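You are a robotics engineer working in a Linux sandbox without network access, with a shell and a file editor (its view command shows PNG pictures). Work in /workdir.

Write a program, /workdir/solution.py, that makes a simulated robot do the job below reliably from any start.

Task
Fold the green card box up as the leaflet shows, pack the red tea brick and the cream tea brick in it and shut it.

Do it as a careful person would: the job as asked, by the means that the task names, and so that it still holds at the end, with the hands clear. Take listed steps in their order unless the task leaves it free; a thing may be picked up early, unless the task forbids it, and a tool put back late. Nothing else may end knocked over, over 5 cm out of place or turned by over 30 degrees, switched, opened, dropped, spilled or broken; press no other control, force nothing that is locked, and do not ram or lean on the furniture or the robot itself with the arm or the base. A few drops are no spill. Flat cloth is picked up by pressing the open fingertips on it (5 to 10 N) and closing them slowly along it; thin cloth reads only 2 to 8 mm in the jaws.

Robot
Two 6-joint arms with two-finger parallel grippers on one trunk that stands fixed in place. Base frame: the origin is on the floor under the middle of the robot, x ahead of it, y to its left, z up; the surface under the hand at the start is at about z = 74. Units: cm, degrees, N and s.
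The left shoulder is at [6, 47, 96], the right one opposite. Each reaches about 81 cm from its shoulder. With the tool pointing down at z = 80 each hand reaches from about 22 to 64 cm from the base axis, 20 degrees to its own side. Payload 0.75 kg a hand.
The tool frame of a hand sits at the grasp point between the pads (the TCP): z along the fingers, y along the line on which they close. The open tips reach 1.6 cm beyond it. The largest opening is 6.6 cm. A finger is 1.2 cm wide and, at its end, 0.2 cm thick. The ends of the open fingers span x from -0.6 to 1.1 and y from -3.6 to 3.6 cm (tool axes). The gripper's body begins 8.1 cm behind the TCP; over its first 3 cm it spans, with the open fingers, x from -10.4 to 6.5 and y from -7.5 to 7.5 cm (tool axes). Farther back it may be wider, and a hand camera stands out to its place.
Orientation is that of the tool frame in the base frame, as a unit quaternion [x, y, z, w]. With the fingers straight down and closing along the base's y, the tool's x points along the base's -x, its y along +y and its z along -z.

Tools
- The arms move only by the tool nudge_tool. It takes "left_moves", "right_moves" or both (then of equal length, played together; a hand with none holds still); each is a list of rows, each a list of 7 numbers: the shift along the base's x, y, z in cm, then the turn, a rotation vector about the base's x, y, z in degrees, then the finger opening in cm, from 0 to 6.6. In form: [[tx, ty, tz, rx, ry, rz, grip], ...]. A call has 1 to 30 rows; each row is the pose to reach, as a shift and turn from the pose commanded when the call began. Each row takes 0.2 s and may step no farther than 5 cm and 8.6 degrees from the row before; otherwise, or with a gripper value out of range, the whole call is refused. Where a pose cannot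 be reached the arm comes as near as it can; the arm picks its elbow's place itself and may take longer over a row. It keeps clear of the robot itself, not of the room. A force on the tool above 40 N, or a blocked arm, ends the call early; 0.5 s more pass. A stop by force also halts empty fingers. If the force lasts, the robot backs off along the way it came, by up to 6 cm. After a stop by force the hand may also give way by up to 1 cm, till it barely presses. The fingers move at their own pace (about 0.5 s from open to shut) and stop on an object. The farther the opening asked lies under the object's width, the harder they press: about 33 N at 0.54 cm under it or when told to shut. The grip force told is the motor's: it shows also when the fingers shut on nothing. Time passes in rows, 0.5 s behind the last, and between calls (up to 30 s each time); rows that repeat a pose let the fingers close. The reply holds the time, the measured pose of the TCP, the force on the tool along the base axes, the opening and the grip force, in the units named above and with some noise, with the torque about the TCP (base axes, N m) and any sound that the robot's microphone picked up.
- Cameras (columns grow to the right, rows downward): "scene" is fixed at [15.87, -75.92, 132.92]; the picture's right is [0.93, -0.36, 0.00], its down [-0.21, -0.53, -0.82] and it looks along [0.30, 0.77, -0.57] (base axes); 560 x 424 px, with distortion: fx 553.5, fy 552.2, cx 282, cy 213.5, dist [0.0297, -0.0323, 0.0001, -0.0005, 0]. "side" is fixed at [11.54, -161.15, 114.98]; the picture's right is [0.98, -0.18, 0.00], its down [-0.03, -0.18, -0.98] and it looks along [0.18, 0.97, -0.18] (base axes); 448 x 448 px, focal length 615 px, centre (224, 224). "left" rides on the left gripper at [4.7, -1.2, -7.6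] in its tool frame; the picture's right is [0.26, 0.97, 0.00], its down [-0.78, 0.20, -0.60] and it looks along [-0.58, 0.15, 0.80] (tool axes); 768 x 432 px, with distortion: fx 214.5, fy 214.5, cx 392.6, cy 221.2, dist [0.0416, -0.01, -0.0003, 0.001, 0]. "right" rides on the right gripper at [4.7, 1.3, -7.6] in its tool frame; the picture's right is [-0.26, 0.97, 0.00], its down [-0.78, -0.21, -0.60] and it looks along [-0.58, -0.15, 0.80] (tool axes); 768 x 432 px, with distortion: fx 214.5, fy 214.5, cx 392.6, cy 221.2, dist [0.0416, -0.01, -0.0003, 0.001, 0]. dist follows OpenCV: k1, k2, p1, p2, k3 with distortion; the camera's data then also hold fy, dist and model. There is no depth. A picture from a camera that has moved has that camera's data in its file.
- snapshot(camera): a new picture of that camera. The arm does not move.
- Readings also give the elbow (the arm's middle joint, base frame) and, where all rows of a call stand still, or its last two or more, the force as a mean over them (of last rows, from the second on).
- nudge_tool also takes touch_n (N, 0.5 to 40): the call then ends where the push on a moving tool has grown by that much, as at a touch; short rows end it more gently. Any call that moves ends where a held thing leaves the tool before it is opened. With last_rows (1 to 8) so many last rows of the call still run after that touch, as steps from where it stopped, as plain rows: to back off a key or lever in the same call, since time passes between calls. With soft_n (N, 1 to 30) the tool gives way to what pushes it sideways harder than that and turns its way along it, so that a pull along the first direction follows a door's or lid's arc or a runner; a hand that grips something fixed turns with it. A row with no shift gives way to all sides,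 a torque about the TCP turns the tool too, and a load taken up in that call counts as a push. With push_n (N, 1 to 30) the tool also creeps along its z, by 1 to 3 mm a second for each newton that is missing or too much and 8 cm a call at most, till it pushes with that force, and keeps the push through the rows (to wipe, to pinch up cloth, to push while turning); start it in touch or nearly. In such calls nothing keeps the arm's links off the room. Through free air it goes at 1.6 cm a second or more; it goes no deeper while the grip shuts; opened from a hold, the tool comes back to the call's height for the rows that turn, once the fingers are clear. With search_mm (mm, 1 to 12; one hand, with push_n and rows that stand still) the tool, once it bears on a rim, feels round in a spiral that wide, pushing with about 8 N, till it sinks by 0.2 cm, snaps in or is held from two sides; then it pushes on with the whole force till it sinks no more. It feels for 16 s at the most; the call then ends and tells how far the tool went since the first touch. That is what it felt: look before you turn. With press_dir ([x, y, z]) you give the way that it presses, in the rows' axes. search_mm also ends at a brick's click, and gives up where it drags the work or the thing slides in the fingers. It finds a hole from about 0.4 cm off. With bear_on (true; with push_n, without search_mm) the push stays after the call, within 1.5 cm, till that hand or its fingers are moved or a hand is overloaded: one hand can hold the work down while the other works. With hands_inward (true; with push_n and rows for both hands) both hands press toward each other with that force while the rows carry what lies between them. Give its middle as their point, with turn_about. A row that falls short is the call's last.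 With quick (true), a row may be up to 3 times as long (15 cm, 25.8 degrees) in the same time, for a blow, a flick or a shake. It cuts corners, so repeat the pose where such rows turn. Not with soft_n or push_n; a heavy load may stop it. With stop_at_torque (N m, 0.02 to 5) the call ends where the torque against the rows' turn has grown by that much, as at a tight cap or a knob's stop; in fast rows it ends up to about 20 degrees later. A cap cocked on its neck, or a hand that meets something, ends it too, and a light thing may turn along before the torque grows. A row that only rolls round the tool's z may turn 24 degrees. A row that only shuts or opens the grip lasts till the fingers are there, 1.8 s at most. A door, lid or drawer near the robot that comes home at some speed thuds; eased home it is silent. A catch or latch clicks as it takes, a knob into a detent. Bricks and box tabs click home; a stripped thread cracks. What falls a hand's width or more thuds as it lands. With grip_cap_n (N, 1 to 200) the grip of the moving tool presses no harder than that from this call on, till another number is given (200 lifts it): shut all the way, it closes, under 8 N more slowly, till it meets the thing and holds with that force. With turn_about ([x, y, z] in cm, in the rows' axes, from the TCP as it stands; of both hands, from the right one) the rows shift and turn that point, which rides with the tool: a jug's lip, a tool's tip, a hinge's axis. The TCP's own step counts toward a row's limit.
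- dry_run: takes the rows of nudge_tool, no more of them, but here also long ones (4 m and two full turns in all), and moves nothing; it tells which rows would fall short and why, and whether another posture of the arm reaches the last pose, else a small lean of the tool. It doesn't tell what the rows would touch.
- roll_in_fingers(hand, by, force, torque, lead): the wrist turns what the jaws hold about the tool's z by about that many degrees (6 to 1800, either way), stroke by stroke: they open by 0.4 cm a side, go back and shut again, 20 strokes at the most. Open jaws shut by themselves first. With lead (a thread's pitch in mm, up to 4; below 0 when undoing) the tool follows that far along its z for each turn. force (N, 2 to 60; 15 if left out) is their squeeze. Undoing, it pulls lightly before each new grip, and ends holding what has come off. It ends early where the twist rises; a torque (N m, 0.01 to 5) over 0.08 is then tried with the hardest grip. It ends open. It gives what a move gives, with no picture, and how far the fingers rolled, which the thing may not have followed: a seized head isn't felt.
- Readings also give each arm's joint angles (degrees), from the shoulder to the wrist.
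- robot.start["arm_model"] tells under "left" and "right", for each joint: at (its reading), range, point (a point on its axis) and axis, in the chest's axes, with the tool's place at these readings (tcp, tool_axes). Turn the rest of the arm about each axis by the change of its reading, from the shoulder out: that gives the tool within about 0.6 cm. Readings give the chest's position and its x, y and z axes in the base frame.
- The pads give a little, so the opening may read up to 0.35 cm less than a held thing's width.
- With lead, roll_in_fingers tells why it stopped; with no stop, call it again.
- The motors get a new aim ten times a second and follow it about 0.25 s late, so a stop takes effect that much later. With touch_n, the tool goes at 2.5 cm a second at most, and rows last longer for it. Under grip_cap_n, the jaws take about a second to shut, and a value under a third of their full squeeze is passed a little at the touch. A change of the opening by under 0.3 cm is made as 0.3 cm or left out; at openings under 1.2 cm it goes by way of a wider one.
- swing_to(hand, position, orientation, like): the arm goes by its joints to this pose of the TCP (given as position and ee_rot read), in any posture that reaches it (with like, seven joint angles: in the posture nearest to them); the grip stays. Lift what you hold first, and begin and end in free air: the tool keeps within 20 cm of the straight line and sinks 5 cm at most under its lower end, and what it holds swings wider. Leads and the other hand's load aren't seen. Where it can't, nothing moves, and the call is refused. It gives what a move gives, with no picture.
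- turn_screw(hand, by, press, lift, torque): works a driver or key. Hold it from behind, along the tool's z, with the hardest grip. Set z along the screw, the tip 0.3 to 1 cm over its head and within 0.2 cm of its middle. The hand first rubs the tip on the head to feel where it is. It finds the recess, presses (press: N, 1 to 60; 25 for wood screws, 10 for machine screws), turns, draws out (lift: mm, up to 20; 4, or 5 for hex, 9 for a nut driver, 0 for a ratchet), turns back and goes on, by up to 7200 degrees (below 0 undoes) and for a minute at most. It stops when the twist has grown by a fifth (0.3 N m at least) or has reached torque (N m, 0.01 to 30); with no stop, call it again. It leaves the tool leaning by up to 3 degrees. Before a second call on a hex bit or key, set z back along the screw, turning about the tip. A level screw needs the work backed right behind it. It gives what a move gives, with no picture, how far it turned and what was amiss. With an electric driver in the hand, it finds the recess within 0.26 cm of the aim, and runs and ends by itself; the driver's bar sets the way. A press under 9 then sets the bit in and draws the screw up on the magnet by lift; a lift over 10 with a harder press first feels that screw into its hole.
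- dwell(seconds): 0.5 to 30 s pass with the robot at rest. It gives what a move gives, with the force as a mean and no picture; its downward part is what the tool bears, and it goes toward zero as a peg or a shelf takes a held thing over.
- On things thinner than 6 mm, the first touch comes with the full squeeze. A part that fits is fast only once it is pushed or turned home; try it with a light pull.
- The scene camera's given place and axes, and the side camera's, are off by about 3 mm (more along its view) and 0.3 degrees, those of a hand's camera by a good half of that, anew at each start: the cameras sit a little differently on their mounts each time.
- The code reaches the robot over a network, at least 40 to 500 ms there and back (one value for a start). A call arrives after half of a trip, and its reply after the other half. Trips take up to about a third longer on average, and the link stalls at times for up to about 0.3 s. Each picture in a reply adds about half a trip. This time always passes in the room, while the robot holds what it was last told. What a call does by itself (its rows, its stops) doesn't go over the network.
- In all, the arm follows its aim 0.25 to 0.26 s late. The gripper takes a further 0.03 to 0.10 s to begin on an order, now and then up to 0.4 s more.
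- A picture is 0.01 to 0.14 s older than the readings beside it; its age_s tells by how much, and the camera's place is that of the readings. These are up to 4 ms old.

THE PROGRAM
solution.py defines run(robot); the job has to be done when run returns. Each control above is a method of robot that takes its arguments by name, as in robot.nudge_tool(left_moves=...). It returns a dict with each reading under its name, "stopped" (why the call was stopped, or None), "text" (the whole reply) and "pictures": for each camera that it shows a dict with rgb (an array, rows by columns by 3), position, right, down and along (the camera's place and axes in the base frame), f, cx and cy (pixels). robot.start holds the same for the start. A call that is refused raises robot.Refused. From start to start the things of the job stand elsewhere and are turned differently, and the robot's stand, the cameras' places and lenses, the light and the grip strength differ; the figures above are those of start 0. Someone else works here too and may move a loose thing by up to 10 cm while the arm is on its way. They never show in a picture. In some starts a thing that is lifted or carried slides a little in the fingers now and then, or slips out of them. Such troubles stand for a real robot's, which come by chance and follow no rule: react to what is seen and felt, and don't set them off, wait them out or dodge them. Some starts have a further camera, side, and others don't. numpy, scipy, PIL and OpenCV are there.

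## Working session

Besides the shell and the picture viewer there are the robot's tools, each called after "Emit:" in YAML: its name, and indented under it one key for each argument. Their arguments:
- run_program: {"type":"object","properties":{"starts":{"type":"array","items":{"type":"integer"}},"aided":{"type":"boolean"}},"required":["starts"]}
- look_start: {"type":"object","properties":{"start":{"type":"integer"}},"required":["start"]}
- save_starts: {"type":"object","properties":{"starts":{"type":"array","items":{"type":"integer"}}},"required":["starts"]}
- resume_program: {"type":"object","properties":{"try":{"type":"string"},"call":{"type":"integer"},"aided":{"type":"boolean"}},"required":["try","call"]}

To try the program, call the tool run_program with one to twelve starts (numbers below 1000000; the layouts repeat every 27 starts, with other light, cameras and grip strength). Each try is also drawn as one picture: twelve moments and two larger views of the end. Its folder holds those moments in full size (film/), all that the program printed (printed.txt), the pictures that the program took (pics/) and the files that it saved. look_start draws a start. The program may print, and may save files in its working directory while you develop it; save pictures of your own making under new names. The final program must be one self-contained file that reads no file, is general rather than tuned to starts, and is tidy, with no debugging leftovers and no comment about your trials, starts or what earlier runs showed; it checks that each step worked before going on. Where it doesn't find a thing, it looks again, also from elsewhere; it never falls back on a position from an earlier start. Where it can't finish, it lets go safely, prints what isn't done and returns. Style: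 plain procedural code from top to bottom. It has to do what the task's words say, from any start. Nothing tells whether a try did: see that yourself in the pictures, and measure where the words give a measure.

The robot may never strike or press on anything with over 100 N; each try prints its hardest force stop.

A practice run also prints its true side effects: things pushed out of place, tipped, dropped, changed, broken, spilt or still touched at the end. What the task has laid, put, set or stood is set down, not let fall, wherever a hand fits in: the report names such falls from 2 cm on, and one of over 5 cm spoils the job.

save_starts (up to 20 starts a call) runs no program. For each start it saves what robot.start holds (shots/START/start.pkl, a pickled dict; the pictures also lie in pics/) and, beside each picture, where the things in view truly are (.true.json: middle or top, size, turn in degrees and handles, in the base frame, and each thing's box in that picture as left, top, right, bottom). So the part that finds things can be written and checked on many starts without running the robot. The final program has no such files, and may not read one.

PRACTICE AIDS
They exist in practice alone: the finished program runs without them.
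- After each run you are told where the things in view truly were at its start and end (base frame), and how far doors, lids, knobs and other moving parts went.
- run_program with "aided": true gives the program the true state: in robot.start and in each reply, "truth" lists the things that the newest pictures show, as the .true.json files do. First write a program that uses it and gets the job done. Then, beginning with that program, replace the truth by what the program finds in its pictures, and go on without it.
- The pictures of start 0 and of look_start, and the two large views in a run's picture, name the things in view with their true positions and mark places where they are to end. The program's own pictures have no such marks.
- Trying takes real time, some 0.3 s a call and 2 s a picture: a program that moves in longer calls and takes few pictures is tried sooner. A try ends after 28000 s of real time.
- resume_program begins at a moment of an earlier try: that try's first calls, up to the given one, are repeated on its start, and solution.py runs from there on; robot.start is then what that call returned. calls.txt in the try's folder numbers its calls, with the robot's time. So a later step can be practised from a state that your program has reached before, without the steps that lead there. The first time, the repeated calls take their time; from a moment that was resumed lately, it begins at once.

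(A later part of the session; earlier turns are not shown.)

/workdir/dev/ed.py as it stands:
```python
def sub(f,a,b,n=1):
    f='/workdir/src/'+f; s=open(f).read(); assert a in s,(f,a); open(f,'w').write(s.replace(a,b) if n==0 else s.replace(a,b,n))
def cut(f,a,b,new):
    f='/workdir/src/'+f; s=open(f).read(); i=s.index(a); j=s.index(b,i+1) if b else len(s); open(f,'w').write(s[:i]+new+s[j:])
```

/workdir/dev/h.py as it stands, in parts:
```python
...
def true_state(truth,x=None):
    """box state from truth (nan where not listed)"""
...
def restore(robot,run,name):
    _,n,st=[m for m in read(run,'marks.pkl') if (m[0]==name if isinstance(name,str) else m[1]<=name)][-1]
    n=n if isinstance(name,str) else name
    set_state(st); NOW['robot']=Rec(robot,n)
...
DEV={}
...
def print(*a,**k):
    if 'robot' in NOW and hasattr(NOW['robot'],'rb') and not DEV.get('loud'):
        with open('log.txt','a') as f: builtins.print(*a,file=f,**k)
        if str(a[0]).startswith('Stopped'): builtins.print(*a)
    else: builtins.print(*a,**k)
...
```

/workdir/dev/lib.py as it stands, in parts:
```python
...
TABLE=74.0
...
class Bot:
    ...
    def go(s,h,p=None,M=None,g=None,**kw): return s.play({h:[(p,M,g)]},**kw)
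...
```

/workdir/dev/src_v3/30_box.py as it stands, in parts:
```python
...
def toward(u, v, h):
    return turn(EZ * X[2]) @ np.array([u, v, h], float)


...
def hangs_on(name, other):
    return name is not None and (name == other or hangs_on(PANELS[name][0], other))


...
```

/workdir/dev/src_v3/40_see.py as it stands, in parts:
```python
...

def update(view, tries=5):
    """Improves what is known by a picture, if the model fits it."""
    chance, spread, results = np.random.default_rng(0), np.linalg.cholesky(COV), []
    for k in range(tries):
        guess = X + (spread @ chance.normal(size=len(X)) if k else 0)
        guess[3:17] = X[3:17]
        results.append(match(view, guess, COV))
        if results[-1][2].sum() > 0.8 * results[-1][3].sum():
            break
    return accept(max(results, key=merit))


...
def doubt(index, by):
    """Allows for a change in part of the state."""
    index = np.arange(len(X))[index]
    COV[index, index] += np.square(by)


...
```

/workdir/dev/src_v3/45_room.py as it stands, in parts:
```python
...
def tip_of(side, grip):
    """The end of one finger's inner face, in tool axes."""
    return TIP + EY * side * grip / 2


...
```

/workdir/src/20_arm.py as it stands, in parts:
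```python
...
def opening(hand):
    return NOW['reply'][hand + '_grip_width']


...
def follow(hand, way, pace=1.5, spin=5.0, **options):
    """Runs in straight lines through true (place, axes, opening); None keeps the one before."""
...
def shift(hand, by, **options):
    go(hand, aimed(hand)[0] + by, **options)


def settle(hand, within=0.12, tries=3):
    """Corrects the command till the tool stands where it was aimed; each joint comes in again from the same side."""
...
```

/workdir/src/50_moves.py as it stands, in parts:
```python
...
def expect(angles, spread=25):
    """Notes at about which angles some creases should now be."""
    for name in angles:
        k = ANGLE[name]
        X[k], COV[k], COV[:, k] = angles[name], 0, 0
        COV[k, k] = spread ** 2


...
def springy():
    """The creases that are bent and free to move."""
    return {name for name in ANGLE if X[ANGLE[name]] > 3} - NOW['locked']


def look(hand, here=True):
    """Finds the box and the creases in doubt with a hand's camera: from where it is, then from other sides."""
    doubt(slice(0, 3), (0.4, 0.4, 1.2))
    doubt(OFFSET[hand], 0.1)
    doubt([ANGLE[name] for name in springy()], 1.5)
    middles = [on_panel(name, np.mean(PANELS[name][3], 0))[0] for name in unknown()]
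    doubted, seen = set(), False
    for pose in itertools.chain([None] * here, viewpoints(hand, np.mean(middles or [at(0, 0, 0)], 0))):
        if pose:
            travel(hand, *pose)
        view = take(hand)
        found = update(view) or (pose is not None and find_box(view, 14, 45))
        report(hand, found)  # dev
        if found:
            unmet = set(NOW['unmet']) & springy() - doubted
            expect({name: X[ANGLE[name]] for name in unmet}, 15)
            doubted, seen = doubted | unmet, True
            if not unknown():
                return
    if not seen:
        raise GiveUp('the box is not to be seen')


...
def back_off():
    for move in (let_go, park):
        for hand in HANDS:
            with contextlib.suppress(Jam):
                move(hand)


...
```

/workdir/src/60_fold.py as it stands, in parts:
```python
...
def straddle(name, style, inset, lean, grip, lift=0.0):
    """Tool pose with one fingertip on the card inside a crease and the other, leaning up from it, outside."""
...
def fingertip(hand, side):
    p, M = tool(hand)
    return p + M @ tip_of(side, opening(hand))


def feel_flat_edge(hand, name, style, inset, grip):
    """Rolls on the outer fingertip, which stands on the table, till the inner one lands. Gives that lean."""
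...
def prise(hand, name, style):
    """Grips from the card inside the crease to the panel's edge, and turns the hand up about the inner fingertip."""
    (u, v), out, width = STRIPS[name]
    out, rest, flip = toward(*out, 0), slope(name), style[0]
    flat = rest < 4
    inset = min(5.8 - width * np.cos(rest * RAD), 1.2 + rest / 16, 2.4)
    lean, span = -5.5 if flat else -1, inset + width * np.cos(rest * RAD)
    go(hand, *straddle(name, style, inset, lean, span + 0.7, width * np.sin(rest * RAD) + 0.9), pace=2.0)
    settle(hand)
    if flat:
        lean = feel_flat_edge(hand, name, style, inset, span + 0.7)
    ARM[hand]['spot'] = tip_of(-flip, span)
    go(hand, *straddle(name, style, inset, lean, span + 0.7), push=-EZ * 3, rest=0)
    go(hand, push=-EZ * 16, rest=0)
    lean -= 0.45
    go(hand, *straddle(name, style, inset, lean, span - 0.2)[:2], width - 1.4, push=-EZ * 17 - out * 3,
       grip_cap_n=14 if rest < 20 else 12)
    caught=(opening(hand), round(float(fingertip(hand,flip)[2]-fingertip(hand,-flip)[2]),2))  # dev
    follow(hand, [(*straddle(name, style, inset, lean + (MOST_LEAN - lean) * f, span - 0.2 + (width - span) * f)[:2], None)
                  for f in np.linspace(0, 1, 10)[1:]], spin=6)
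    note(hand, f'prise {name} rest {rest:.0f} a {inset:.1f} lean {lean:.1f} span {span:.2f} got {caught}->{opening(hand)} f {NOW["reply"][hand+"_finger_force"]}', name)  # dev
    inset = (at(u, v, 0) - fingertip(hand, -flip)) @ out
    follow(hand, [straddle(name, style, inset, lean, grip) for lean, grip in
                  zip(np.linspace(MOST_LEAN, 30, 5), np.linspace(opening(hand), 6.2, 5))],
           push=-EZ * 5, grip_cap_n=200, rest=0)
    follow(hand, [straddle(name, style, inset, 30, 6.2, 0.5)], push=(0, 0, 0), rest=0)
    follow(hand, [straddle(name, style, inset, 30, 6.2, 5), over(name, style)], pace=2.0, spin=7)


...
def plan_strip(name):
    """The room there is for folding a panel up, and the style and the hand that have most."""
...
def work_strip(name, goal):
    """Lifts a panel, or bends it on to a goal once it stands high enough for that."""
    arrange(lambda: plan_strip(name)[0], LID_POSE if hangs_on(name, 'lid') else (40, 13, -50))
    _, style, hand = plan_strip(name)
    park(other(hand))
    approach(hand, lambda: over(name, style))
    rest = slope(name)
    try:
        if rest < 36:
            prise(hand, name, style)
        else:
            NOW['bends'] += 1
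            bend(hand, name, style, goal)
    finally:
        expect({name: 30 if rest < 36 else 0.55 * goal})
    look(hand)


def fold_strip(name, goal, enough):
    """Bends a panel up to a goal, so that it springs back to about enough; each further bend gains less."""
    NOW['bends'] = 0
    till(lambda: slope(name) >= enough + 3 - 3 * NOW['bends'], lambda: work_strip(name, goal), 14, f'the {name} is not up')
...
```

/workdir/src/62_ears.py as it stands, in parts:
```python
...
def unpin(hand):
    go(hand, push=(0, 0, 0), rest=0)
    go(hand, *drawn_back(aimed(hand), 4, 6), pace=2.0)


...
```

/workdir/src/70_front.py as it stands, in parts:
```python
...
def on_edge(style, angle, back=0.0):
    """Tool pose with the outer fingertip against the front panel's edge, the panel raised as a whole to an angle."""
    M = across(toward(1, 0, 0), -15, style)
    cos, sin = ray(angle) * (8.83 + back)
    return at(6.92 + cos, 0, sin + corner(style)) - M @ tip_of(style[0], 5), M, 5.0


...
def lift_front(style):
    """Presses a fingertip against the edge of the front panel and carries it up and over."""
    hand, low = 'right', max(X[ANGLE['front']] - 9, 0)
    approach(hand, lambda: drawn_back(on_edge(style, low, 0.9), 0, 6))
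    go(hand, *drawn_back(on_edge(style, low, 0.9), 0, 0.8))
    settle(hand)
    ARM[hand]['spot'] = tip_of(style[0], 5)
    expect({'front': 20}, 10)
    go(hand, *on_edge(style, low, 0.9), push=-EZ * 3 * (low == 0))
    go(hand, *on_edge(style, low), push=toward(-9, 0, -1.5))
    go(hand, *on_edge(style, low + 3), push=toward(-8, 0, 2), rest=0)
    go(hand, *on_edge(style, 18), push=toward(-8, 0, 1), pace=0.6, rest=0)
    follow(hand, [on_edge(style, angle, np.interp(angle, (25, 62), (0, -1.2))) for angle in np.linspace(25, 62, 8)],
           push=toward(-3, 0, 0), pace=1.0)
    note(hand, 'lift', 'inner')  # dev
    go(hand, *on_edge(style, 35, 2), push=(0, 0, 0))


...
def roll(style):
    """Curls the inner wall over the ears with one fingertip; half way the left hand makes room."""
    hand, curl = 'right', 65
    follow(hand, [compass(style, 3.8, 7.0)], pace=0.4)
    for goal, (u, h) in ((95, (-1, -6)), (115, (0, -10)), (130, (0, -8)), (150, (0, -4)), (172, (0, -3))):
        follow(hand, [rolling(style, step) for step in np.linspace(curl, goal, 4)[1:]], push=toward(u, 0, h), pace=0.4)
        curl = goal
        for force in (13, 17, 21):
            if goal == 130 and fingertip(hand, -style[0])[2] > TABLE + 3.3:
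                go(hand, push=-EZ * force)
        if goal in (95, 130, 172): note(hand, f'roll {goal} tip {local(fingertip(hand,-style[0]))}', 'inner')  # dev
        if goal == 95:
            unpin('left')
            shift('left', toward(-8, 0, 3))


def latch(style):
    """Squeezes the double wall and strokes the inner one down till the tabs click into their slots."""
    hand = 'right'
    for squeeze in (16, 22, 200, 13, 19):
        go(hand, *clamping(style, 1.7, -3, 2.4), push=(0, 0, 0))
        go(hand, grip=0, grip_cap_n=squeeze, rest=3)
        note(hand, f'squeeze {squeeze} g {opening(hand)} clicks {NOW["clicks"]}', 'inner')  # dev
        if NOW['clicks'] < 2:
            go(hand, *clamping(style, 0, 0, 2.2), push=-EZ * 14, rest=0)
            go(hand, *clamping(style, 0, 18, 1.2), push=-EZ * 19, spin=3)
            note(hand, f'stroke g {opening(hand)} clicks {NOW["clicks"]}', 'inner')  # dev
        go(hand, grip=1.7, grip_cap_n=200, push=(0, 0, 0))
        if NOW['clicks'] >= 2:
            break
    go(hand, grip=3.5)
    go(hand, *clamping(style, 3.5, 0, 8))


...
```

```bash
cd /workdir; cat > solution.py <<'E'
import sys; sys.path.insert(0,'/workdir/dev')
import h
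from h import *
def truth(hand): return true_state(NOW['robot'].snapshot(camera=hand)['truth'])[0]
def trial(hand,name,style,lean0,d,extra,P,cap,share,F,pre):
    (u, v), out, width = STRIPS[name]; out, flip = toward(*out, 0), style[0]
    inset=1.2; span=inset+width; log=[]
    def st():
        t=truth(hand); own=X[:3].copy(); X[:3]=t[:3]+d; c=at(u,v,0); X[:3]=own
        i,o=fingertip(hand,-flip),fingertip(hand,flip)
        log.append(f'[{(i-c)@out:.2f} {i[2]-TABLE:.2f}|{(o-c)@out-width:.2f} {o[2]-TABLE:.2f}|{width*np.sin(t[ANGLE[name]]*RAD):.2f} f{NOW["reply"][hand+"_finger_force"]:.0f}]'); return t
    go(hand, *straddle(name, style, inset, lean0, span + 0.7, 0.9), pace=2.0,push=(0,0,0),grip_cap_n=200); settle(hand)
    lean=lean0+extra; g=span+0.7
    if pre:
        ARM[hand]['spot'] = tip_of(flip, span); g=span+0.3
        go(hand, *straddle(name, style, inset-0.4, lean0-4, g, 4*RAD*span), push=-EZ * 5, rest=0)
        go(hand, *straddle(name, style, inset+0.5, lean0-4, g, 4*RAD*span), push=-EZ * 5-out*2.5)
    ARM[hand]['spot'] = tip_of(-flip*(1-2*share), span)
    go(hand, *straddle(name, style, inset+0.5*pre, lean, g), push=-EZ * 4, rest=0)
    go(hand, push=-EZ * P, rest=0); st()
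    go(hand, *straddle(name, style, inset+0.5*pre, lean, span - 0.2)[:2], width - 1.4, push=-EZ * P - out * F, grip_cap_n=cap); st()
    ARM[hand]['spot'] = tip_of(-flip, span)
    for l in (3,9):
        go(hand, *straddle(name, style, inset+0.5*pre, lean0+l, span - 0.2)[:2], spin=3); t=st()
    print(f'x{extra} P{P} c{cap} s{share} F{F} pre{pre}:',*log)
    go(hand, *straddle(name, style, inset, lean0+9, 6.2), push=-EZ*5, grip_cap_n=200)
    go(hand, *straddle(name, style, inset, lean0+9, 6.2,1.0), push=(0,0,0))
    return t
def run(robot):
    restore(robot,'74_30',124); h.DEV['loud']=1; name='side+'; _,style,hand=plan_strip(name); print(hand,style)
    d=X[:3]-truth(hand)[:3]; 
    for a in ((-0.7,26,11,0.2,3,0),(-0.7,26,11,0.2,3,1),(-0.7,26,14,0.2,3,1),(-1.5,26,11,0.2,3,1),(0,26,11,0.1,3,1),(-0.7,20,9,0.2,3,1),(-0.7,20,8,0.2,5,1),(-1.2,20,9,0.2,3,0)):
        try: t=trial(hand,name,style,-1.85,d,*a)
        except Jam as j: print('jam',j); back_off(); continue
        if not np.isnan(t[0]): X[:3]=t[:3]+d
E
```

```text
(no output)
```

Emit:
resume_program:
  try: "074_start30"
  call: 124
  aided: true

```text
start 30: the program ran to its end; ended at 394 s after 123 calls; force stops 0; side effects: none; picture: runs/077_start30/film.png
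truly, at the start (base frame, cm): green card box middle [45.7, 4.0, 74.1], turned -22.0 degrees; tea brick middle [48.5, -24.6, 74.8], turned 149.0 degrees; green card box inside top [45.8, 4.1, 74.3], turned -22.0 degrees; tea brick middle [63.7, -20.3, 74.8], turned -175.0 degrees; green card box left side middle [36.7, 7.6, 74.1], turned to 0.0 degrees (shut 90.0, open 0.0); green card box left front ear middle [33.3, -0.8, 74.1], turned to -0.0 degrees (shut 90.0, open 0.0); green card box left back ear middle [40.1, 15.9, 74.1], turned to 0.0 degrees (shut 90.0, open 0.0); green card box inner wall middle [40.5, -8.7, 74.1], turned to 0.0 degrees (shut 90.0, open 0.0); green card box front wall middle [42.3, -4.3, 74.1], turned to -0.0 degrees (shut 90.0, open 0.0); green card box back wall middle [49.1, 12.3, 74.1], turned to -0.0 degrees (shut 90.0, open 0.0); green card box wall top middle [41.4, -6.6, 74.1], turned to -0.0 degrees (shut 90.0, open 0.0); green card box right front ear middle [51.2, -8.2, 74.1], turned to -0.0 degrees (shut 90.0, open 0.0); green card box left lid wing middle [44.3, 23.6, 74.1], turned to 0.0 degrees (shut 90.0, open 0.0); green card box lid middle [52.3, 20.1, 74.1], turned to 0.0 degrees (shut 90.0, open 0.0); green card box right side middle [54.7, 0.3, 74.1], turned to 0.0 degrees (shut 90.0, open 0.0); green card box right back ear middle [58.1, 8.5, 74.1], turned to 0.0 degrees (shut 90.0, open 0.0)
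truly, at the end (base frame, cm): green card box middle [41.7, -1.6, 74.2], turned -22.0 degrees; tea brick middle [48.5, -24.6, 74.8], turned 149.0 degrees; green card box inside top [41.8, -1.4, 74.3], turned -22.0 degrees; tea brick middle [63.7, -20.3, 74.8], turned -175.0 degrees; green card box right side middle [50.8, -5.2, 74.2], turned to 0.0 degrees (shut 90.0, open 0.0); green card box right front ear middle [47.3, -13.7, 74.2], turned to 0.0 degrees (shut 90.0, open 0.0); green card box right back ear middle [54.1, 3.1, 74.2], turned to 0.2 degrees (shut 90.0, open 0.0); green card box front wall middle [38.4, -9.9, 74.2], turned to 0.1 degrees (shut 90.0, open 0.0); green card box back wall middle [45.1, 6.8, 74.1], turned to -0.0 degrees (shut 90.0, open 0.0); green card box wall top middle [37.5, -12.1, 74.2], turned to -0.0 degrees (shut 90.0, open 0.0); green card box inner wall middle [36.6, -14.3, 74.2], turned to -0.0 degrees (shut 90.0, open 0.0); green card box left side middle [34.4, 1.4, 76.2], turned to 81.8 degrees (shut 90.0, open 0.0); green card box right lid wing middle [56.4, 11.6, 74.2], turned to 0.0 degrees (shut 90.0, open 0.0); green card box left front ear middle [31.0, -7.1, 76.2], turned to -0.1 degrees (shut 90.0, open 0.0); green card box left back ear middle [37.7, 9.7, 76.2], turned to -0.1 degrees (shut 90.0, open 0.0); green card box lid middle [48.3, 14.6, 74.1], turned to 0.0 degrees (shut 90.0, open 0.0)
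truly, parts that move: green card box left side turns from 90 (shut) to 0 (open) degrees: 0 at the start, 0 to 82.1 on the way, 81.8 at the end; green card box left front ear turns from 90 (shut) to 0 (open) degrees: -0 at the start, -0.1 to -0 on the way, -0.1 at the end; green card box left back ear turns from 90 (shut) to 0 (open) degrees: 0 at the start, -0.1 to 0 on the way, -0.1 at the end; green card box inner wall turns from 90 (shut) to 0 (open) degrees: 0 at the start, 0 to 0 on the way, -0 at the end; green card box front wall turns from 90 (shut) to 0 (open) degrees: -0 at the start, -0 to 0.1 on the way, 0.1 at the end; green card box back wall turns from 90 (shut) to 0 (open) degrees: -0 at the start, -0 to -0 on the way, -0 at the end; green card box wall top turns from 90 (shut) to 0 (open) degrees: -0 at the start, -0 to -0 on the way, -0 at the end; green card box right front ear turns from 90 (shut) to 0 (open) degrees: -0 at the start, -0 to -0 on the way, 0 at the end
right (-1, 25)
x-0.7 P26 c11 s0.2 F3 pre0: [-1.46 0.38|0.57 0.13|0.01 f0] [-1.47 0.39|-0.00 0.14|0.01 f6] [-1.44 0.40|0.00 0.52|0.38 f9] [-1.45 0.43|-0.11 1.11|0.95 f9]
x-0.7 P26 c11 s0.2 F3 pre1: [-1.20 0.39|0.26 0.15|0.01 f0] [-1.16 0.41|0.01 0.17|0.01 f9] [-1.19 0.41|-0.01 0.48|0.33 f9] [-1.18 0.42|-0.09 1.06|0.92 f9]
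x-0.7 P26 c14 s0.2 F3 pre1: [-0.89 0.39|0.60 0.14|0.01 f0] [-0.85 0.37|0.03 0.14|0.02 f12] [-0.85 0.40|0.02 0.50|0.37 f15] [-0.88 0.40|-0.08 1.01|0.90 f14]
x-1.5 P26 c11 s0.2 F3 pre1: [-0.82 0.40|0.66 0.11|0.00 f0] [-0.82 0.38|0.26 0.13|0.00 f4] [-0.77 0.39|-0.01 0.51|0.37 f9] [-0.75 0.42|-0.08 1.05|0.90 f9]
x0 P26 c11 s0.1 F3 pre1: [-0.90 0.38|0.58 0.18|0.00 f0] [-0.89 0.38|0.03 0.21|0.03 f9] [-0.89 0.41|-0.00 0.47|0.28 f10] [-0.88 0.41|-0.04 1.02|0.83 f10]
x-0.7 P20 c9 s0.2 F3 pre1: [-1.17 0.38|0.29 0.13|0.01 f0] [-1.17 0.39|0.01 0.16|0.01 f8] [-1.13 0.40|0.02 0.48|0.33 f6] [-1.18 0.43|-0.12 1.04|0.85 f5]
x-0.7 P20 c8 s0.2 F5 pre1: [-0.97 0.40|0.52 0.13|0.00 f0] [-0.97 0.40|0.03 0.17|0.01 f9] [-0.99 0.41|-0.02 0.49|0.33 f8] [-0.96 0.39|-0.07 0.99|0.87 f7]
x-1.2 P20 c9 s0.2 F3 pre0: [-1.20 0.44|0.72 0.11|0.00 f0] [-0.99 0.41|0.11 0.18|0.00 f3] [-0.99 0.40|0.01 0.48|0.35 f8] [-0.97 0.44|-0.06 1.05|0.87 f8]
```

```bash
cd /workdir
cp -r src dev/src_v4; cat > /tmp/e1.py <<'E'
import sys; sys.path.insert(0,'/workdir/dev')
from ed import *
cut('60_fold.py',"    if flat:\n        lean = feel","    caught=",'''    if flat:
        lean = feel_flat_edge(hand, name, style, inset, span + 0.7)
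    lean -= 0.8 if flat else 0.45
    press = -EZ * (24 if flat else 18)
    ARM[hand]['spot'] = tip_of(-flip * (0.6 if flat else 1), span)
    go(hand, *straddle(name, style, inset, lean, span + 0.7), push=-EZ * 4, rest=0)
    go(hand, push=press, rest=0)
    go(hand, *straddle(name, style, inset, lean, span - 0.2)[:2], width - 1.4, push=press - out * 3, grip_cap_n=12, rest=3)
    ARM[hand]['spot'] = tip_of(-flip, span)
''')
sub('60_fold.py',"for f in np.linspace(0, 1, 10)[1:]], spin=6)","for f in np.linspace(0, 1, 10)[1:]], spin=6, push=-EZ * 18 - out * 3)")
sub('60_fold.py','''        expect({name: 30 if rest < 36 else 0.55 * goal})
    look(hand)
''','''        expect({name: 30 if rest < 36 else 0.55 * goal})
        doubt(slice(0, 3), 0.9)
    look(hand)
    if rest >= 36:
        expect({name: X[ANGLE[name]]}, 15)
        look(hand, False)
''')
sub('50_moves.py',"unmet = set(NOW['unmet']) & springy() - doubted","unmet = {name for name in springy() - doubted for part in NOW['unmet'] if hangs_on(part, name)}")
sub('40_see.py',"def update(view, tries=5):","def update(view, tries=8):")
cut('70_front.py',"    go(hand, *on_edge(style, low, 0.9), push=-EZ * 3 * (low == 0))","    follow(hand, [on_edge(style, angle, np.interp",'''    down = 6 if low == 0 else 0
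    go(hand, *on_edge(style, low, 0.9), push=-EZ * down)
    go(hand, *on_edge(style, low), push=toward(-13, 0, -down))
    go(hand, *on_edge(style, low + 3), push=toward(-11, 0, 1), rest=0)
    go(hand, *on_edge(style, 18), push=toward(-10, 0, 1), pace=0.4, rest=0)
''')
sub('70_front.py',"""        if goal == 95:
            unpin('left')
            shift('left', toward(-8, 0, 3))
""","""        if goal == 95:
            unpin('left')
            shift('left', toward(-8, 0, 3))
    if fingertip(hand, -style[0])[2] > TABLE + 3:
        raise Jam('the inner wall does not go down')
""")
sub('70_front.py',"""        if NOW['clicks'] < 2:
            go(hand, *clamping""","""        if opening(hand) < 0.3:
            raise Jam('the double wall is not between the fingers')
        if NOW['clicks'] < 2:
            go(hand, *clamping""")
E
python3 /tmp/e1.py; cat src/75_bricks.py src/80_lid.py; grep -h "squeeze\|roll 172" runs/07[234]_start*/log.txt | cut -c1-100
```

```text
# ---------------------------------------------------------------- the tea bricks

BEDS = {'red': -2.9, 'cream': 2.2}  # where the bricks' middles go along u


def spot_brick(hand, colour, middle):
    """Seeks a brick near some place with a hand's camera, from where that is."""
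    view = take(hand)
    for half in (3, 13):
        score, *place = find_brick(view, colour, find_brick(view, colour, middle, half, 0.25)[1:3], 1, 0.1)
        report_brick(colour, score, place)  # dev
        if score > 0.45:
            BRICKS[colour] = np.array(place)
            return True
    return False


def seek_brick(colour, views=()):
    """Picks what looks like a brick in pictures of the whole table, and makes sure of it from close by."""
    BRICKS.pop(colour, None)
    for attempt in range(2):
        guesses = [find_brick(view, colour, (50, 0), 40, 0.25) for view in (views if views and not attempt else overview())]
        for _, x, y, _ in sorted(guesses, key=lambda guess: -guess[0]):
            place = np.array([x, y, TABLE])
            hand = min(HANDS, key=lambda hand: np.linalg.norm(place - ARM[hand]['shoulder']))
            park(other(hand))
            for pose in itertools.islice(viewpoints(hand, place, 20), 1 + attempt):
                travel(hand, *pose)
                if spot_brick(hand, colour, place):
                    return
    raise GiveUp(f'the {colour} brick is not to be seen')


def on_brick(brick, style, grip, lift=0.0):
    """Tool pose with the fingers on the long sides of a brick (x, y, angle) that is some way above the table."""
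    flip, tilt, lean = style
    M = across(heading(brick[2] - 90), lean, (flip, tilt))
    height = 0.4 + corner((flip, tilt)) + abs(np.sin(lean * RAD)) * max(grip, BRICK[1]) / 2
    return np.array([*brick[:2], TABLE + height + lift]) - M @ TIP, M, grip


def brick_outline(brick):
    return np.array(block(np.linspace(-4.5, 4.5, 5), (-2.2, 0, 2.2), [0])) @ turn(EZ * brick[2]).T + [*brick[:2], TABLE]


def carry_way(brick, goal, style, lift, grip=0.0):
    """Tool poses from where a brick lies to over its goal: low at first, and at a lift for the last 17 cm."""
    far = np.linalg.norm((goal - brick)[:2])
    return [on_brick(brick, style, grip)] + [
        on_brick(brick + (goal - brick) * f, (*style[:2], style[2] * (1 - f)), grip,
                 np.interp(far * (1 - f), (17, 22), (lift, min(lift, 2.2)))) for f in np.linspace(0, 1, 9)]


def plan_carry(hand, brick, goal, lift):
    """The room there is for carrying a brick to a goal, the brick's pose as it is to be taken, and the style."""
    best = (-np.inf, None, None)
    for tilt, lean in sorted(itertools.product((0, 10, -10, 18, -18, 25, -25, 32, -32, 38, -38), (0, 8, -8, 14, -14)),
                             key=lambda way: abs(way[0]) + 2.5 * abs(way[1])):
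        cost = 0.0007 * tilt ** 2 + 0.03 * abs(lean)
        for flip, half_turn in itertools.product((1, -1), (0, 180)):
            start, style = np.array([*brick[:2], goal[2] + wrap(brick[2] + half_turn - goal[2])]), (flip, tilt, lean)
            most = min(1.5, *(margin(hand, [pose]) / 2 for pose in (on_brick(start, style, 6.6), on_brick(goal, (flip, tilt, 0), 0))))
            if most - cost > best[0]:
                way = carry_way(start, goal, style, lift, 5)[::3] + [on_brick(goal, (flip, tilt, 0), 5)]
                best = max(best, (min(most, room(hand, way)) - cost, start, style), key=lambda plan: plan[0])
    return best


def best_carry(brick, goal, lift):
    return max([(*plan_carry(hand, brick, goal, lift), hand) for hand in HANDS], key=lambda plan: plan[0])


def carry(colour, goal, lift, under):
    """Takes a brick by its long sides and sets it down at a goal, on something of some thickness."""
    _, brick, style, hand = best_carry(BRICKS[colour], goal, lift)
    print(f'carry {colour} {brick} -> {goal} {hand} {style} {_:.1f}')  # dev
    park(other(hand))
    travel(hand, *on_brick(brick, style, 6.6, 6))
    if not spot_brick(hand, colour, brick):
        seek_brick(colour)
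    change = BRICKS[colour] - brick
    change[2] = wrap(2 * change[2]) / 2
    if apart(change, 0) > 2.5:
        raise Jam('the brick has been moved')
    brick = brick + change
    if not is_at(hand, on_brick(brick, style, 6.6, 6)):
        travel(hand, *on_brick(brick, style, 6.6, 6))
    go(hand, *on_brick(brick, style, 6.6, 2.5))
    settle(hand, 0.25)
    go(hand, *on_brick(brick, style, 6.6))
    go(hand, grip=0, grip_cap_n=16)
    print(f'grasp {opening(hand)}')  # dev
    if not 3.8 < opening(hand) < 4.9:
        raise Jam('the brick is not in the jaws')
    follow(hand, carry_way(brick, goal, style, lift)[1:], carrying=True)
    settle(hand, 0.15)
    style, wide = (*style[:2], 0), BRICK[1] + 0.6
    if opening(hand) < 3.8:
        raise Jam('the brick has slipped out')
    go(hand, *on_brick(goal, style, 0, under), push=-EZ * 2, pace=0.8, carrying=True)
    go(hand, grip=wide, grip_cap_n=200, push=(0, 0, 0))
    BRICKS[colour] = goal
    go(hand, *on_brick(goal, style, wide, 7), pace=1.0)
    go(hand, grip=6.6)
    if not spot_brick(hand, colour, goal):
        seek_brick(colour)


def can_lie(brick, colour, card):
    """Whether a brick can lie at a place: well on the table, and clear of some card and of all other things."""
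    points = brick_outline(brick)
    return (on_table(points).min() > 1 and gap_to_things(points, colour) > 2 and gap_to_brick(brick, card) > 2
            and np.linalg.norm(NOW['floor'] - brick[:2], axis=1).min() > 5)


def draw_near(colour, takers):
    """Draws a brick along the table to where one of some hands can take it, if there is such a place."""
    brick, card = BRICKS[colour], outline_points(X)[::4]
    spot = np.array([*brick[:2], TABLE + BRICK[2]])

    def gap(step):
        return min(gap_to_brick(brick + step, card), gap_to_things(brick_outline(brick + step), colour))

    for step in sorted(np.array(block(range(-12, 13, 2), range(-20, 21, 2), [0])), key=np.linalg.norm)[2:]:
        if (can_lie(brick + step, colour, card) and min(gap(step * f) for f in (0.25, 0.5, 0.75)) > min(gap(0) - 0.1, 1)
                and any(plan_carry(hand, brick + step, brick + step, 1.5)[0] > 0.8 for hand in takers)):
            spare, way, hand = best_pressing(spot, spot + step * 1.1)
            if spare > 0:
                print(f'drag {colour} {step} {hand}')  # dev
                drag(hand, way)
                BRICKS[colour] = brick + step
                find_again(colour)
                return True
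    return False


def find_again(colour):
    """Looks at the place where a brick should be, and all over the table if it is not there."""
    place = np.array([*BRICKS[colour][:2], TABLE])
    hand = min(HANDS, key=lambda hand: np.linalg.norm(place - ARM[hand]['shoulder']))
    park(other(hand))
    for pose in itertools.islice(viewpoints(hand, place, 20), 2):
        travel(hand, *pose)
        if spot_brick(hand, colour, place):
            return
    seek_brick(colour)


def working_ground():
    """Points of the card, with its sides up, on its way to the usual pose, and of a finger in front of it there."""
    states = [np.r_[pose, state_with({'side+': 85, 'side-': 85})[3:]] for pose in np.linspace(X[:3], USUAL, 7)[1:]]
    return np.vstack([outline_points(state)[::6] for state in states] + [with_box_at(USUAL, at, 18, 0, 0)])


def move_aside(colour):
    """Sets a brick down out of the way of the folding, or draws it to where the right hand can do that."""
    brick, card = BRICKS[colour], np.vstack([working_ground(), outline_points(X)[::6]])
    takers = [hand for hand in HANDS if plan_carry(hand, brick, brick, 1.5)[0] > 0.1]
    for x, y, _ in sorted(block(range(28, 64, 2), range(-38, 40, 2), [0]), key=lambda place: np.hypot(*(place - brick)[:2])):
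        for hand in takers:
            goal = np.array([x, y, own_way(hand, np.array([x, y, 0]))])
            if (np.hypot(*(goal - ARM[hand]['shoulder'])[:2]) < 63 and gap_to_brick(goal, card) > 3
                    and can_lie(goal, colour, card) and plan_carry(hand, brick, goal, 2.4)[0] > 0.1):
                return carry(colour, goal, 2.4, 0)
    if 'right' in takers or not draw_near(colour, ['right']):
        NOW['left lying'].add(colour)


def clear_ground():
    NOW['left lying'] = set()
    for colour in sorted(BRICKS, key=lambda colour: BRICKS[colour][1]):
        till(lambda: colour in NOW['left lying'] or gap_to_brick(BRICKS[colour], working_ground()) > 1.5,
             lambda: move_aside(colour), 5, f'the {colour} brick is in the way', lambda: find_again(colour))


def bed(colour):
    return np.array([*at(BEDS[colour], 0, 0)[:2], X[2] + 90])


def is_packed(colour):
    u, v, _ = ((brick_outline(BRICKS[colour]) - at(0, 0, 0)) @ turn(EZ * X[2])).T
    return abs(u.mean() - BEDS[colour]) < 1.2 and u.max() < 5.3 and np.abs(v).max() < 6.8


def put_in(colour):
    if best_carry(BRICKS[colour], BRICKS[colour], 1.5)[0] < 0.3 and draw_near(colour, HANDS):
        return
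    arrange(lambda: best_carry(BRICKS[colour], bed(colour), 4.95)[0], (44, 5, -58))
    hand = best_carry(BRICKS[colour], bed(colour), 4.95)[3]
    park(other(hand))
    look(hand, False)
    carry(colour, bed(colour), 4.95, CARD)


def pack_brick(colour):
    find_again(colour)
    till(lambda: is_packed(colour), lambda: put_in(colour), 7, f'the {colour} brick is not in the box',
         lambda: find_again(colour))
    del BRICKS[colour]
# ---------------------------------------------------------------- the back wall and the lid

LID_POSE = (45, 8, -68)


def holding_flap(flip, back, flap, grip, away=0.0):
    """Tool pose with the fingers on either face of the flap."""
    return pinching('flap', (-25.3, 0), (1, 0), flip, grip, dict(back=back, lid=0, flap=flap), away)


def cupping(flip, back, lid, away=0.0, ahead=0.0, grip=6.6):
    """Tool pose with one fingertip on the lid's outer face, at its end while it is low, and the other behind the box."""
    end = on_panel('lid', (-23.8, 0), dict(back=back, lid=lid))[0]
    lean = np.interp(back + lid, (45, 100, 160, 180), (25, 40, 40, 32))
    depth = np.interp(back + lid, (72, 100, 150), (2.5, 7.3, 8.6))
    M, (cos, sin) = across(toward(1, 0, 0), lean, (flip, 0)), ray(max(back + lid, 113 - lean))
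    tip = end + toward(cos, 0, -sin) * depth - toward(sin, 0, cos) * (CARD / 2 + 0.15 + away)
    tip[2] = max(tip[2], TABLE + 0.6 + grip * np.sin(lean * RAD))
    return tip + toward(ahead, 0, 0) - M @ tip_of(flip, grip), M, grip


def cupping_way(flip):
    return [cupping(flip, back, lid) for back, lid in ((24, 0), (70, 8), (90, 12), (90, 70), (90, 90))]


def best_flip(way_for):
    return max((room('left', way_for(flip)), flip) for flip in (1, -1))


def plan_back():
    """The room there is for raising the back wall; how the right hand holds, and how the left lifts and pushes."""
    hold = best_style('right', lambda style: [clamping(style, 3, 0, height) for height in (1.2, 7.5)])
    lift = best_flip(lambda flip: [holding_flap(flip, back, 68, 0, away) for back, away in ((0, 5), (0, 0), (62, 0))])
    push = best_flip(lambda flip: cupping_way(flip)[:3])
    return min(hold[0] + 0.4, lift[0], push[0]), hold[1], lift[1], push[1]


def lift_lid(flip):
    """Lifts the lid and the back wall by the flap."""
    hand, flap = 'left', max(X[ANGLE['flap']], 66)
    approach(hand, lambda: holding_flap(flip, X[ANGLE['back']], flap, 3, 5))
    settle(hand, 0.3)
    go(hand, *holding_flap(flip, X[ANGLE['back']], flap, 3))
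    go(hand, grip=0)
    ARM[hand]['spot'] = TIP
    expect({'back': 27}, 12)
    for back in (12, 24, 36, 49, 62):
        cos, sin = ray(back)
        go(hand, *holding_flap(flip, back, flap, 0), push=toward(2 * sin - 3 * cos, 0, 2 * cos + 3 * sin), rest=0)
    note(hand, f'lift lid g {opening(hand)}', 'lid')  # dev
    NOW['robot'].dwell(seconds=5)
    go(hand, *holding_flap(flip, 32, flap - 3, 0), push=(0, 0, 0))
    go(hand, grip=3.5)
    go(hand, *holding_flap(flip, 32, flap - 3, 3.5, 5))


def push_back_up(flip):
    """Gets behind the lid and pushes till the back wall stands."""
    hand, back, lid = 'left', X[ANGLE['back']] - 4, max(X[ANGLE['lid']], 0)
    approach(hand, lambda: drawn_back(cupping(flip, back, lid, 2.0), 0, 9))
    go(hand, *cupping(flip, back, lid, 2.0))
    ARM[hand]['spot'] = tip_of(flip, 6.6)
    follow(hand, [cupping(flip, back + (92 - back) * f, lid + 12 * f, ahead=0.8 * f) for f in np.linspace(0, 1, 14)])
    note(hand, 'back up', 'lid')  # dev


def raise_back():
    """The right hand holds the box by its front wall while the left lifts the lid and stands the back wall up."""
    arrange(lambda: plan_back()[0], LID_POSE, 4)
    _, style, lift_flip, push_flip = plan_back()
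    park('left')
    approach('right', lambda: clamping(style, 3.2, 0, 7.5))
    settle('right', 0.3)
    go('right', *clamping(style, 3.2, 0, 1.2))
    go('right', grip=0)
    ARM['right']['spot'] = TIP
    go('right', *clamping(style, 0, 5, 1.2), push=-EZ * 7)
    if X[ANGLE['back']] < 17:
        lift_lid(lift_flip)
        look('left')
    if X[ANGLE['back']] >= 17:
        lid = X[ANGLE['lid']]
        push_back_up(push_flip)
        expect({'back': 45}, 12)
        NOW['robot'].dwell(seconds=10)
        follow('left', [cupping(push_flip, back, lid) for back in np.linspace(90, 48, 8)] + [cupping(push_flip, 48, lid, 1.5)])
        shift('left', EZ * 8)
    go('right', *clamping(style, 3.2, 0, 1.2), push=(0, 0, 0))
    go('right', *clamping(style, 3.2, 0, 7.5))
    look('left', False)


def before_front(M, u, h):
    """Tool pose with the shut fingertips at a place in the box's middle plane."""
    return at(u, 0, h) - M @ TIP, M, 0.0


def plan_shut():
    """The room there is for shutting the lid, the left hand's way round, and the right hand's axes."""
    spare, flip = best_flip(cupping_way)
    if spare < 0:
        return spare, None, None
    card = np.vstack([raised_card(dict(back=90, lid=lid)) for lid in range(20, 91, 10)])
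    best = (-np.inf, None)
    for skew, tilt, roll in itertools.product((0, 20, 40, 60, 80), (18, 26, 34, 42), (0, 45, -45, 90, -90, 135, -135)):
        M = leaning(own_way('right', at(8, 0, 0)) + skew, tilt, roll)
        way = [before_front(M, 8.1, 0.4), before_front(M, 6.1, 6.8)]
        most = min(1.5, margin('right', way + [drawn_back(way[0], 6)]) / 2 - 1) - 0.005 * tilt
        if most > best[0]:
            there = min(most, gap_to_hand(way[0], card, False) - 1, room('right', way[:1], cupping_way(flip)[3:]))
            best = (there, M) if there > best[0] else best
    return min(spare, best[0] + 0.4, on_table(at(9, 0, 0))), flip, best[1]


def tuck_flap(flip, M):
    """The right hand bends the flap in while the left brings the lid down over it."""
    go('right', push=(0, 0, 0))
    follow('right', [before_front(M, 10.5, 2), before_front(M, 9.5, 7.6)])
    settle('right', 0.2)
    note('right', 'beside', 'lid')  # dev
    for (u, h), force in (((7.6, 7.6), 1), ((6.8, 7.2), 4), ((6.1, 6.8), 5)):
        go('left', push=toward(2 + 0.8 * force, 0, -3), rest=0)
        go('right', *before_front(M, u, h), push=toward(-force, 0, -1), pace=0.5)
    note('right', f'pushed {local(fingertip("right",0))}', 'lid')  # dev
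    for h, lid in ((6.0, 73), (5.3, 78)):
        go('right', *before_front(M, 6.1, h), push=toward(-5, 0, -2), pace=0.5)
        go('left', *cupping(flip, 90, lid, grip=5.0), push=toward(5, 0, -5))
    go('left', push=toward(5, 0, -8))
    note('right', f'down {local(fingertip("right",0))}', 'lid')  # dev
    go('right', *before_front(M, 8, 6), push=(0, 0, 0), pace=0.5)
    note('right', 'off', 'lid')  # dev
    follow('right', [before_front(M, 10, 5), before_front(M, 9.5, 1)])
    go('right', *before_front(M, 8.1, 0.4), push=-EZ * 10)


def shut():
    """With the right hand before the box as a stop, pushes the lid up and over, tucks the flap in and presses it home."""
    arrange(lambda: plan_shut()[0], LID_POSE, 3)
    _, flip, M = plan_shut()
    park('left')
    pin('right', lambda: before_front(M, 8.1, 0.4), 10)
    start = max(X[ANGLE['lid']], 0) + 14
    push_back_up(flip)
    try:
        follow('left', [cupping(flip, 90, lid, ahead=0.5) for lid in np.linspace(min(start, 68), 68, 8)],
               pace=1.0, push=toward(2, 0, -4))
        go('left', *cupping(flip, 90, 68, grip=5.2))
        tuck_flap(flip, M)
        for lid, force in ((85, 8), (90, 12), (92, 20)):
            go('left', *cupping(flip, 90, lid, grip=5.2), push=toward(4, 0, -force))
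        note('right', 'pressed', 'lid')  # dev
        NOW['robot'].dwell(seconds=10)
        go('left', push=(0, 0, 0))
        shift('left', toward(-0.5, 0, 1.5), pace=0.3)
        go('left', *drawn_back(cupping(flip, 60, 50, 2.0), 0, 5))
    finally:
        expect({'back': 55, 'lid': 55}, 8)
    unpin('right')
    park('left')
    park('right')
    see_lid()


def see_lid():
    """Tells a shut lid from one that has sprung open by which of the two fits a picture better."""
    view = take('left') if not travel('left', *next(viewpoints('left', at(-3, 0, 0), 30))) else None
    doubt(slice(0, 3), (0.5, 0.5, 1.5))
    known, results = (X.copy(), COV.copy()), []
    for back, lid, flap, spread in ((87, 94, 85, 3), (85, 76, 75, 5), (55, 55, 70, 8)):
        X[:], COV[:] = known
        expect({'back': back, 'lid': lid, 'flap': flap}, spread)
        results.append(match(view, X, COV))
    print('see_lid', [(round(merit(r)), r[0][[ANGLE['back'], ANGLE['lid']]].round()) for r in results])  # dev
    found = accept(max(results, key=merit))
    report('left', found)  # dev
    if not found:
        look('left', False)


def is_shut():
    return X[ANGLE['back']] > 80 and X[ANGLE['back']] + X[ANGLE['lid']] > 173
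#313 roll 172 tip [ 4.87 -0.45  1.22] is 88/97/60
#316 squeeze 16 g 2.05 clicks 0 is 88/96/62 tilt 4
#370 roll 172 tip [4.11 0.77 4.14] is 91/84/10
#373 squeeze 16 g 0.0 clicks 0 is 67/92/5
#380 squeeze 22 g 0.0 clicks 0 is 44/56/3
#387 squeeze 200 g 0.0 clicks 0 is 42/56/3
#394 squeeze 13 g 0.0 clicks 0 is 42/56/3
#401 squeeze 19 g 0.06 clicks 0 is 42/56/3
#451 roll 172 tip [4.09 0.79 4.2 ] is 91/83/12
#454 squeeze 16 g 0.0 clicks 0 is 69/92/7
#461 squeeze 22 g 0.0 clicks 0 is 47/56/5
#468 squeeze 200 g 0.0 clicks 0 is 48/56/5
#475 squeeze 13 g 0.0 clicks 0 is 47/56/5
#482 squeeze 19 g 0.0 clicks 0 is 47/56/5
#531 roll 172 tip [3.72 0.87 4.23] is 91/80/17
#534 squeeze 16 g 0.0 clicks 0 is 70/90/9
#541 squeeze 22 g 0.0 clicks 0 is 47/57/7
#548 squeeze 200 g 0.0 clicks 0 is 47/57/7
#555 squeeze 13 g 0.0 clicks 0 is 47/57/7
#562 squeeze 19 g 0.0 clicks 0 is 46/57/7
#610 roll 172 tip [3.65 0.79 4.22] is 91/78/19
#613 squeeze 16 g 0.08 clicks 0 is 72/88/10
#338 roll 172 tip [ 5.08 -0.43  1.43] is 88/98/59
#341 squeeze 16 g 2.05 clicks 0 is 88/97/61 tilt 3
#349 squeeze 22 g 0.86 clicks 2 is 90/81/99
#344 roll 172 tip [ 5.12 -0.34  1.39] is 88/98/59
#347 squeeze 16 g 2.01 clicks 0 is 88/97/61 tilt 3
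#355 squeeze 22 g 0.87 clicks 2 is 90/82/99
```

```bash
cd /workdir; diff -r dev/src_v4 src | grep -c '^[<>]'; python3 -c "
import sys; sys.path.insert(0,'dev'); import h; print('ok')"; sed -n '/pack the red/,$p' runs/074_start44/log.txt | cut -c1-170 | head -70
```

```text
34
ok
== mark pack the red brick call 529
#533 brick red 0.64 [ 56.8 -13.5  74. ] d(0.4,-0.4,-1)
slide [ 46.21   9.38 -69.77] -> [ 44.   5. -50.] left side- (-1, 0)
#536 l 169/189 be+=88
#543 l 179/191 at(44.1,5.1,-50)
#546 r 203/248
carry red [ 56.8  -13.45  74.  ] -> [42.16  7.33 40.06] right (-1, 25, 0) 1.1
#548 brick red 0.63 [ 57.  -13.4  74. ] d(0.6,-0.3,-1)
grasp 4.36
#559 brick red 0.59 [42.8  8.4 40. ] d(0.9,0.1,0)
== mark pack the cream brick call 559
#561 brick cream 0.76 [ 46.  -16.1  38. ] d(0.6,-0.1,0)
#563 r 127/195 at(36.7,15.9,-50)
carry cream [ 46.  -16.1  38. ] -> [38.13 14.19 40.22] right (1, 38, 14) -1.0
#566 brick cream 0.72 [ 46.4 -16.   37. ] d(1.0,0.0,-1)
grasp 4.46
#575 brick cream 0.59 [37.6 14.3 42. ] d(1.0,0.1,-1)
== mark shut the lid call 575
slide [ 36.71  15.87 -49.78] -> [ 44.   7. -70.] left side- (-1, 0)
#578 l 168/191 top=84 inner=95 back=43[49]
#585 l 170/187 at(43.9,6.9,-70)
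#588 r 67/91
#592 l 124/143 d(0.6,-0.1,-0.9) at(43.7,7.5,-69)
#595 back up is 91/18/61
#601 beside is 89/72/61
#608 pushed [ 5.57 -0.28  7.1 ] is 85/73/97
#614 down [ 5.39 -0.53  5.17] is 85/80/115
#616 off is 86/84/90
#622 pressed is 90/94/86
see_lid [(130, array([86., 94.])), (130, array([94., 82.])), (-4, array([69., 56.]))]
#632 l 137/151 d(0.8,-0.2,-0.6) back=87 lid=94 flap=85
```

```bash
cd /workdir; for s in 27 51; do sed -n '/shut the lid/,$p' runs/074_start$s/log.txt | cut -c1-150 | head -32; echo; done
```

```text
== mark shut the lid call 575
slide [ 44.08   5.25 -55.83] -> [ 44.   7. -70.] left side- (-1, 0)
#578 l 177/195
#585 l 176/192 at(43.9,6.8,-70)
#588 r 83/87
#592 l 77/90 d(-0.4,0.4,-0.2) flap=63[66]
#595 back up is 88/9/63
#602 beside is 91/56/63
#609 pushed [ 5.37 -0.49  6.93] is 91/42/96
#615 down [ 5.14 -0.74  5.09] is 91/44/101
#617 off is 88/58/58
JAM 619 the lid does not stay shut stopped in row 3 (right hand): the force on the tool passed its limit at 40 N (the readings are from after the stop
#625 l MISS 11/136 unk back,lid d(-1.8,2.1,-4.7) back=50[55] lid=34[55] be-=87[84]
#627 l 125/157 d(-0.2,0.4,-0.0) at(45.3,5.2,-66) back=50 lid=34[50]
#630 r 87/93
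#634 l 74/116 d(-0.3,0.2,0.0)
#637 back up is 91/60/61
#643 beside is 91/64/61
#650 pushed [ 5.24 -0.37  6.94] is 90/56/116
#656 down [ 5.11 -0.62  4.9 ] is 89/65/120
#658 off is 86/72/72
#664 pressed is 90/86/34
see_lid [(-61, array([87., 94.])), (-24, array([85., 75.])), (113, array([57., 51.]))]
#674 l 118/128 d(-0.3,0.6,0.0) back=52[57] lid=53 flap=44[63]
#677 r 85/90 d(-0.2,0.3,0.2)
#681 l 117/126 d(-0.2,0.1,-0.5) at(45.3,4.5,-67) back=52
#684 back up is 76/62/nan
#690 beside is 82/66/44
#697 pushed [ 6.   -0.09  6.71] is 85/58/84
#703 down [ 5.37 -0.69  4.63] is 82/67/107
#705 off is 83/70/57
#711 pressed is 88/86/46

== mark shut the lid call 593
slide [ 44.23   5.11 -50.25] -> [ 44.   7. -70.] left side- (-1, 0)
#596 l 170/191 be-=85
#603 l 172/186 at(44.0,6.9,-70) back=45
#606 r 79/84
#610 l 72/87 d(-0.2,0.4,0.1) flap=62[65]
#613 back up is 89/10/62
#619 beside is 91/56/62
#626 pushed [ 5.3  -0.54  7.16] is 91/41/87
#632 down [ 5.15 -0.89  5.07] is 91/44/95
#634 off is 87/60/53
#640 pressed is 91/68/54
JAM 642 the lid does not stay shut stopped in row 2 (right hand): the force on the tool passed its limit at 43 N (the readings are from after the stop
#650 l MISS 76/154 unk back,lid d(-1.4,1.8,-5.5) back=51[55] lid=39[55] flap=56[65]
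#652 l 150/172 d(0.0,0.2,-0.4) at(45.2,5.5,-65) back=51 lid=39[44]
#655 r 107/112
#659 l MISS 0/15
#661 l 189/199 lid=39
#665 back up is 90/60/56
#673 beside is 87/76/56
#680 pushed [ 5.67 -0.09  6.88] is 84/76/94
#686 down [ 5.36 -0.54  4.76] is 86/83/118
#688 off is 86/88/90
#694 pressed is 89/94/86
see_lid [(154, array([86., 94.])), (167, array([95., 81.])), (-10, array([71., 55.]))]
#704 l 183/215 d(0.2,0.0,-0.1) back=87[95] lid=95[81] flap=85[75] be-=89[85]
```

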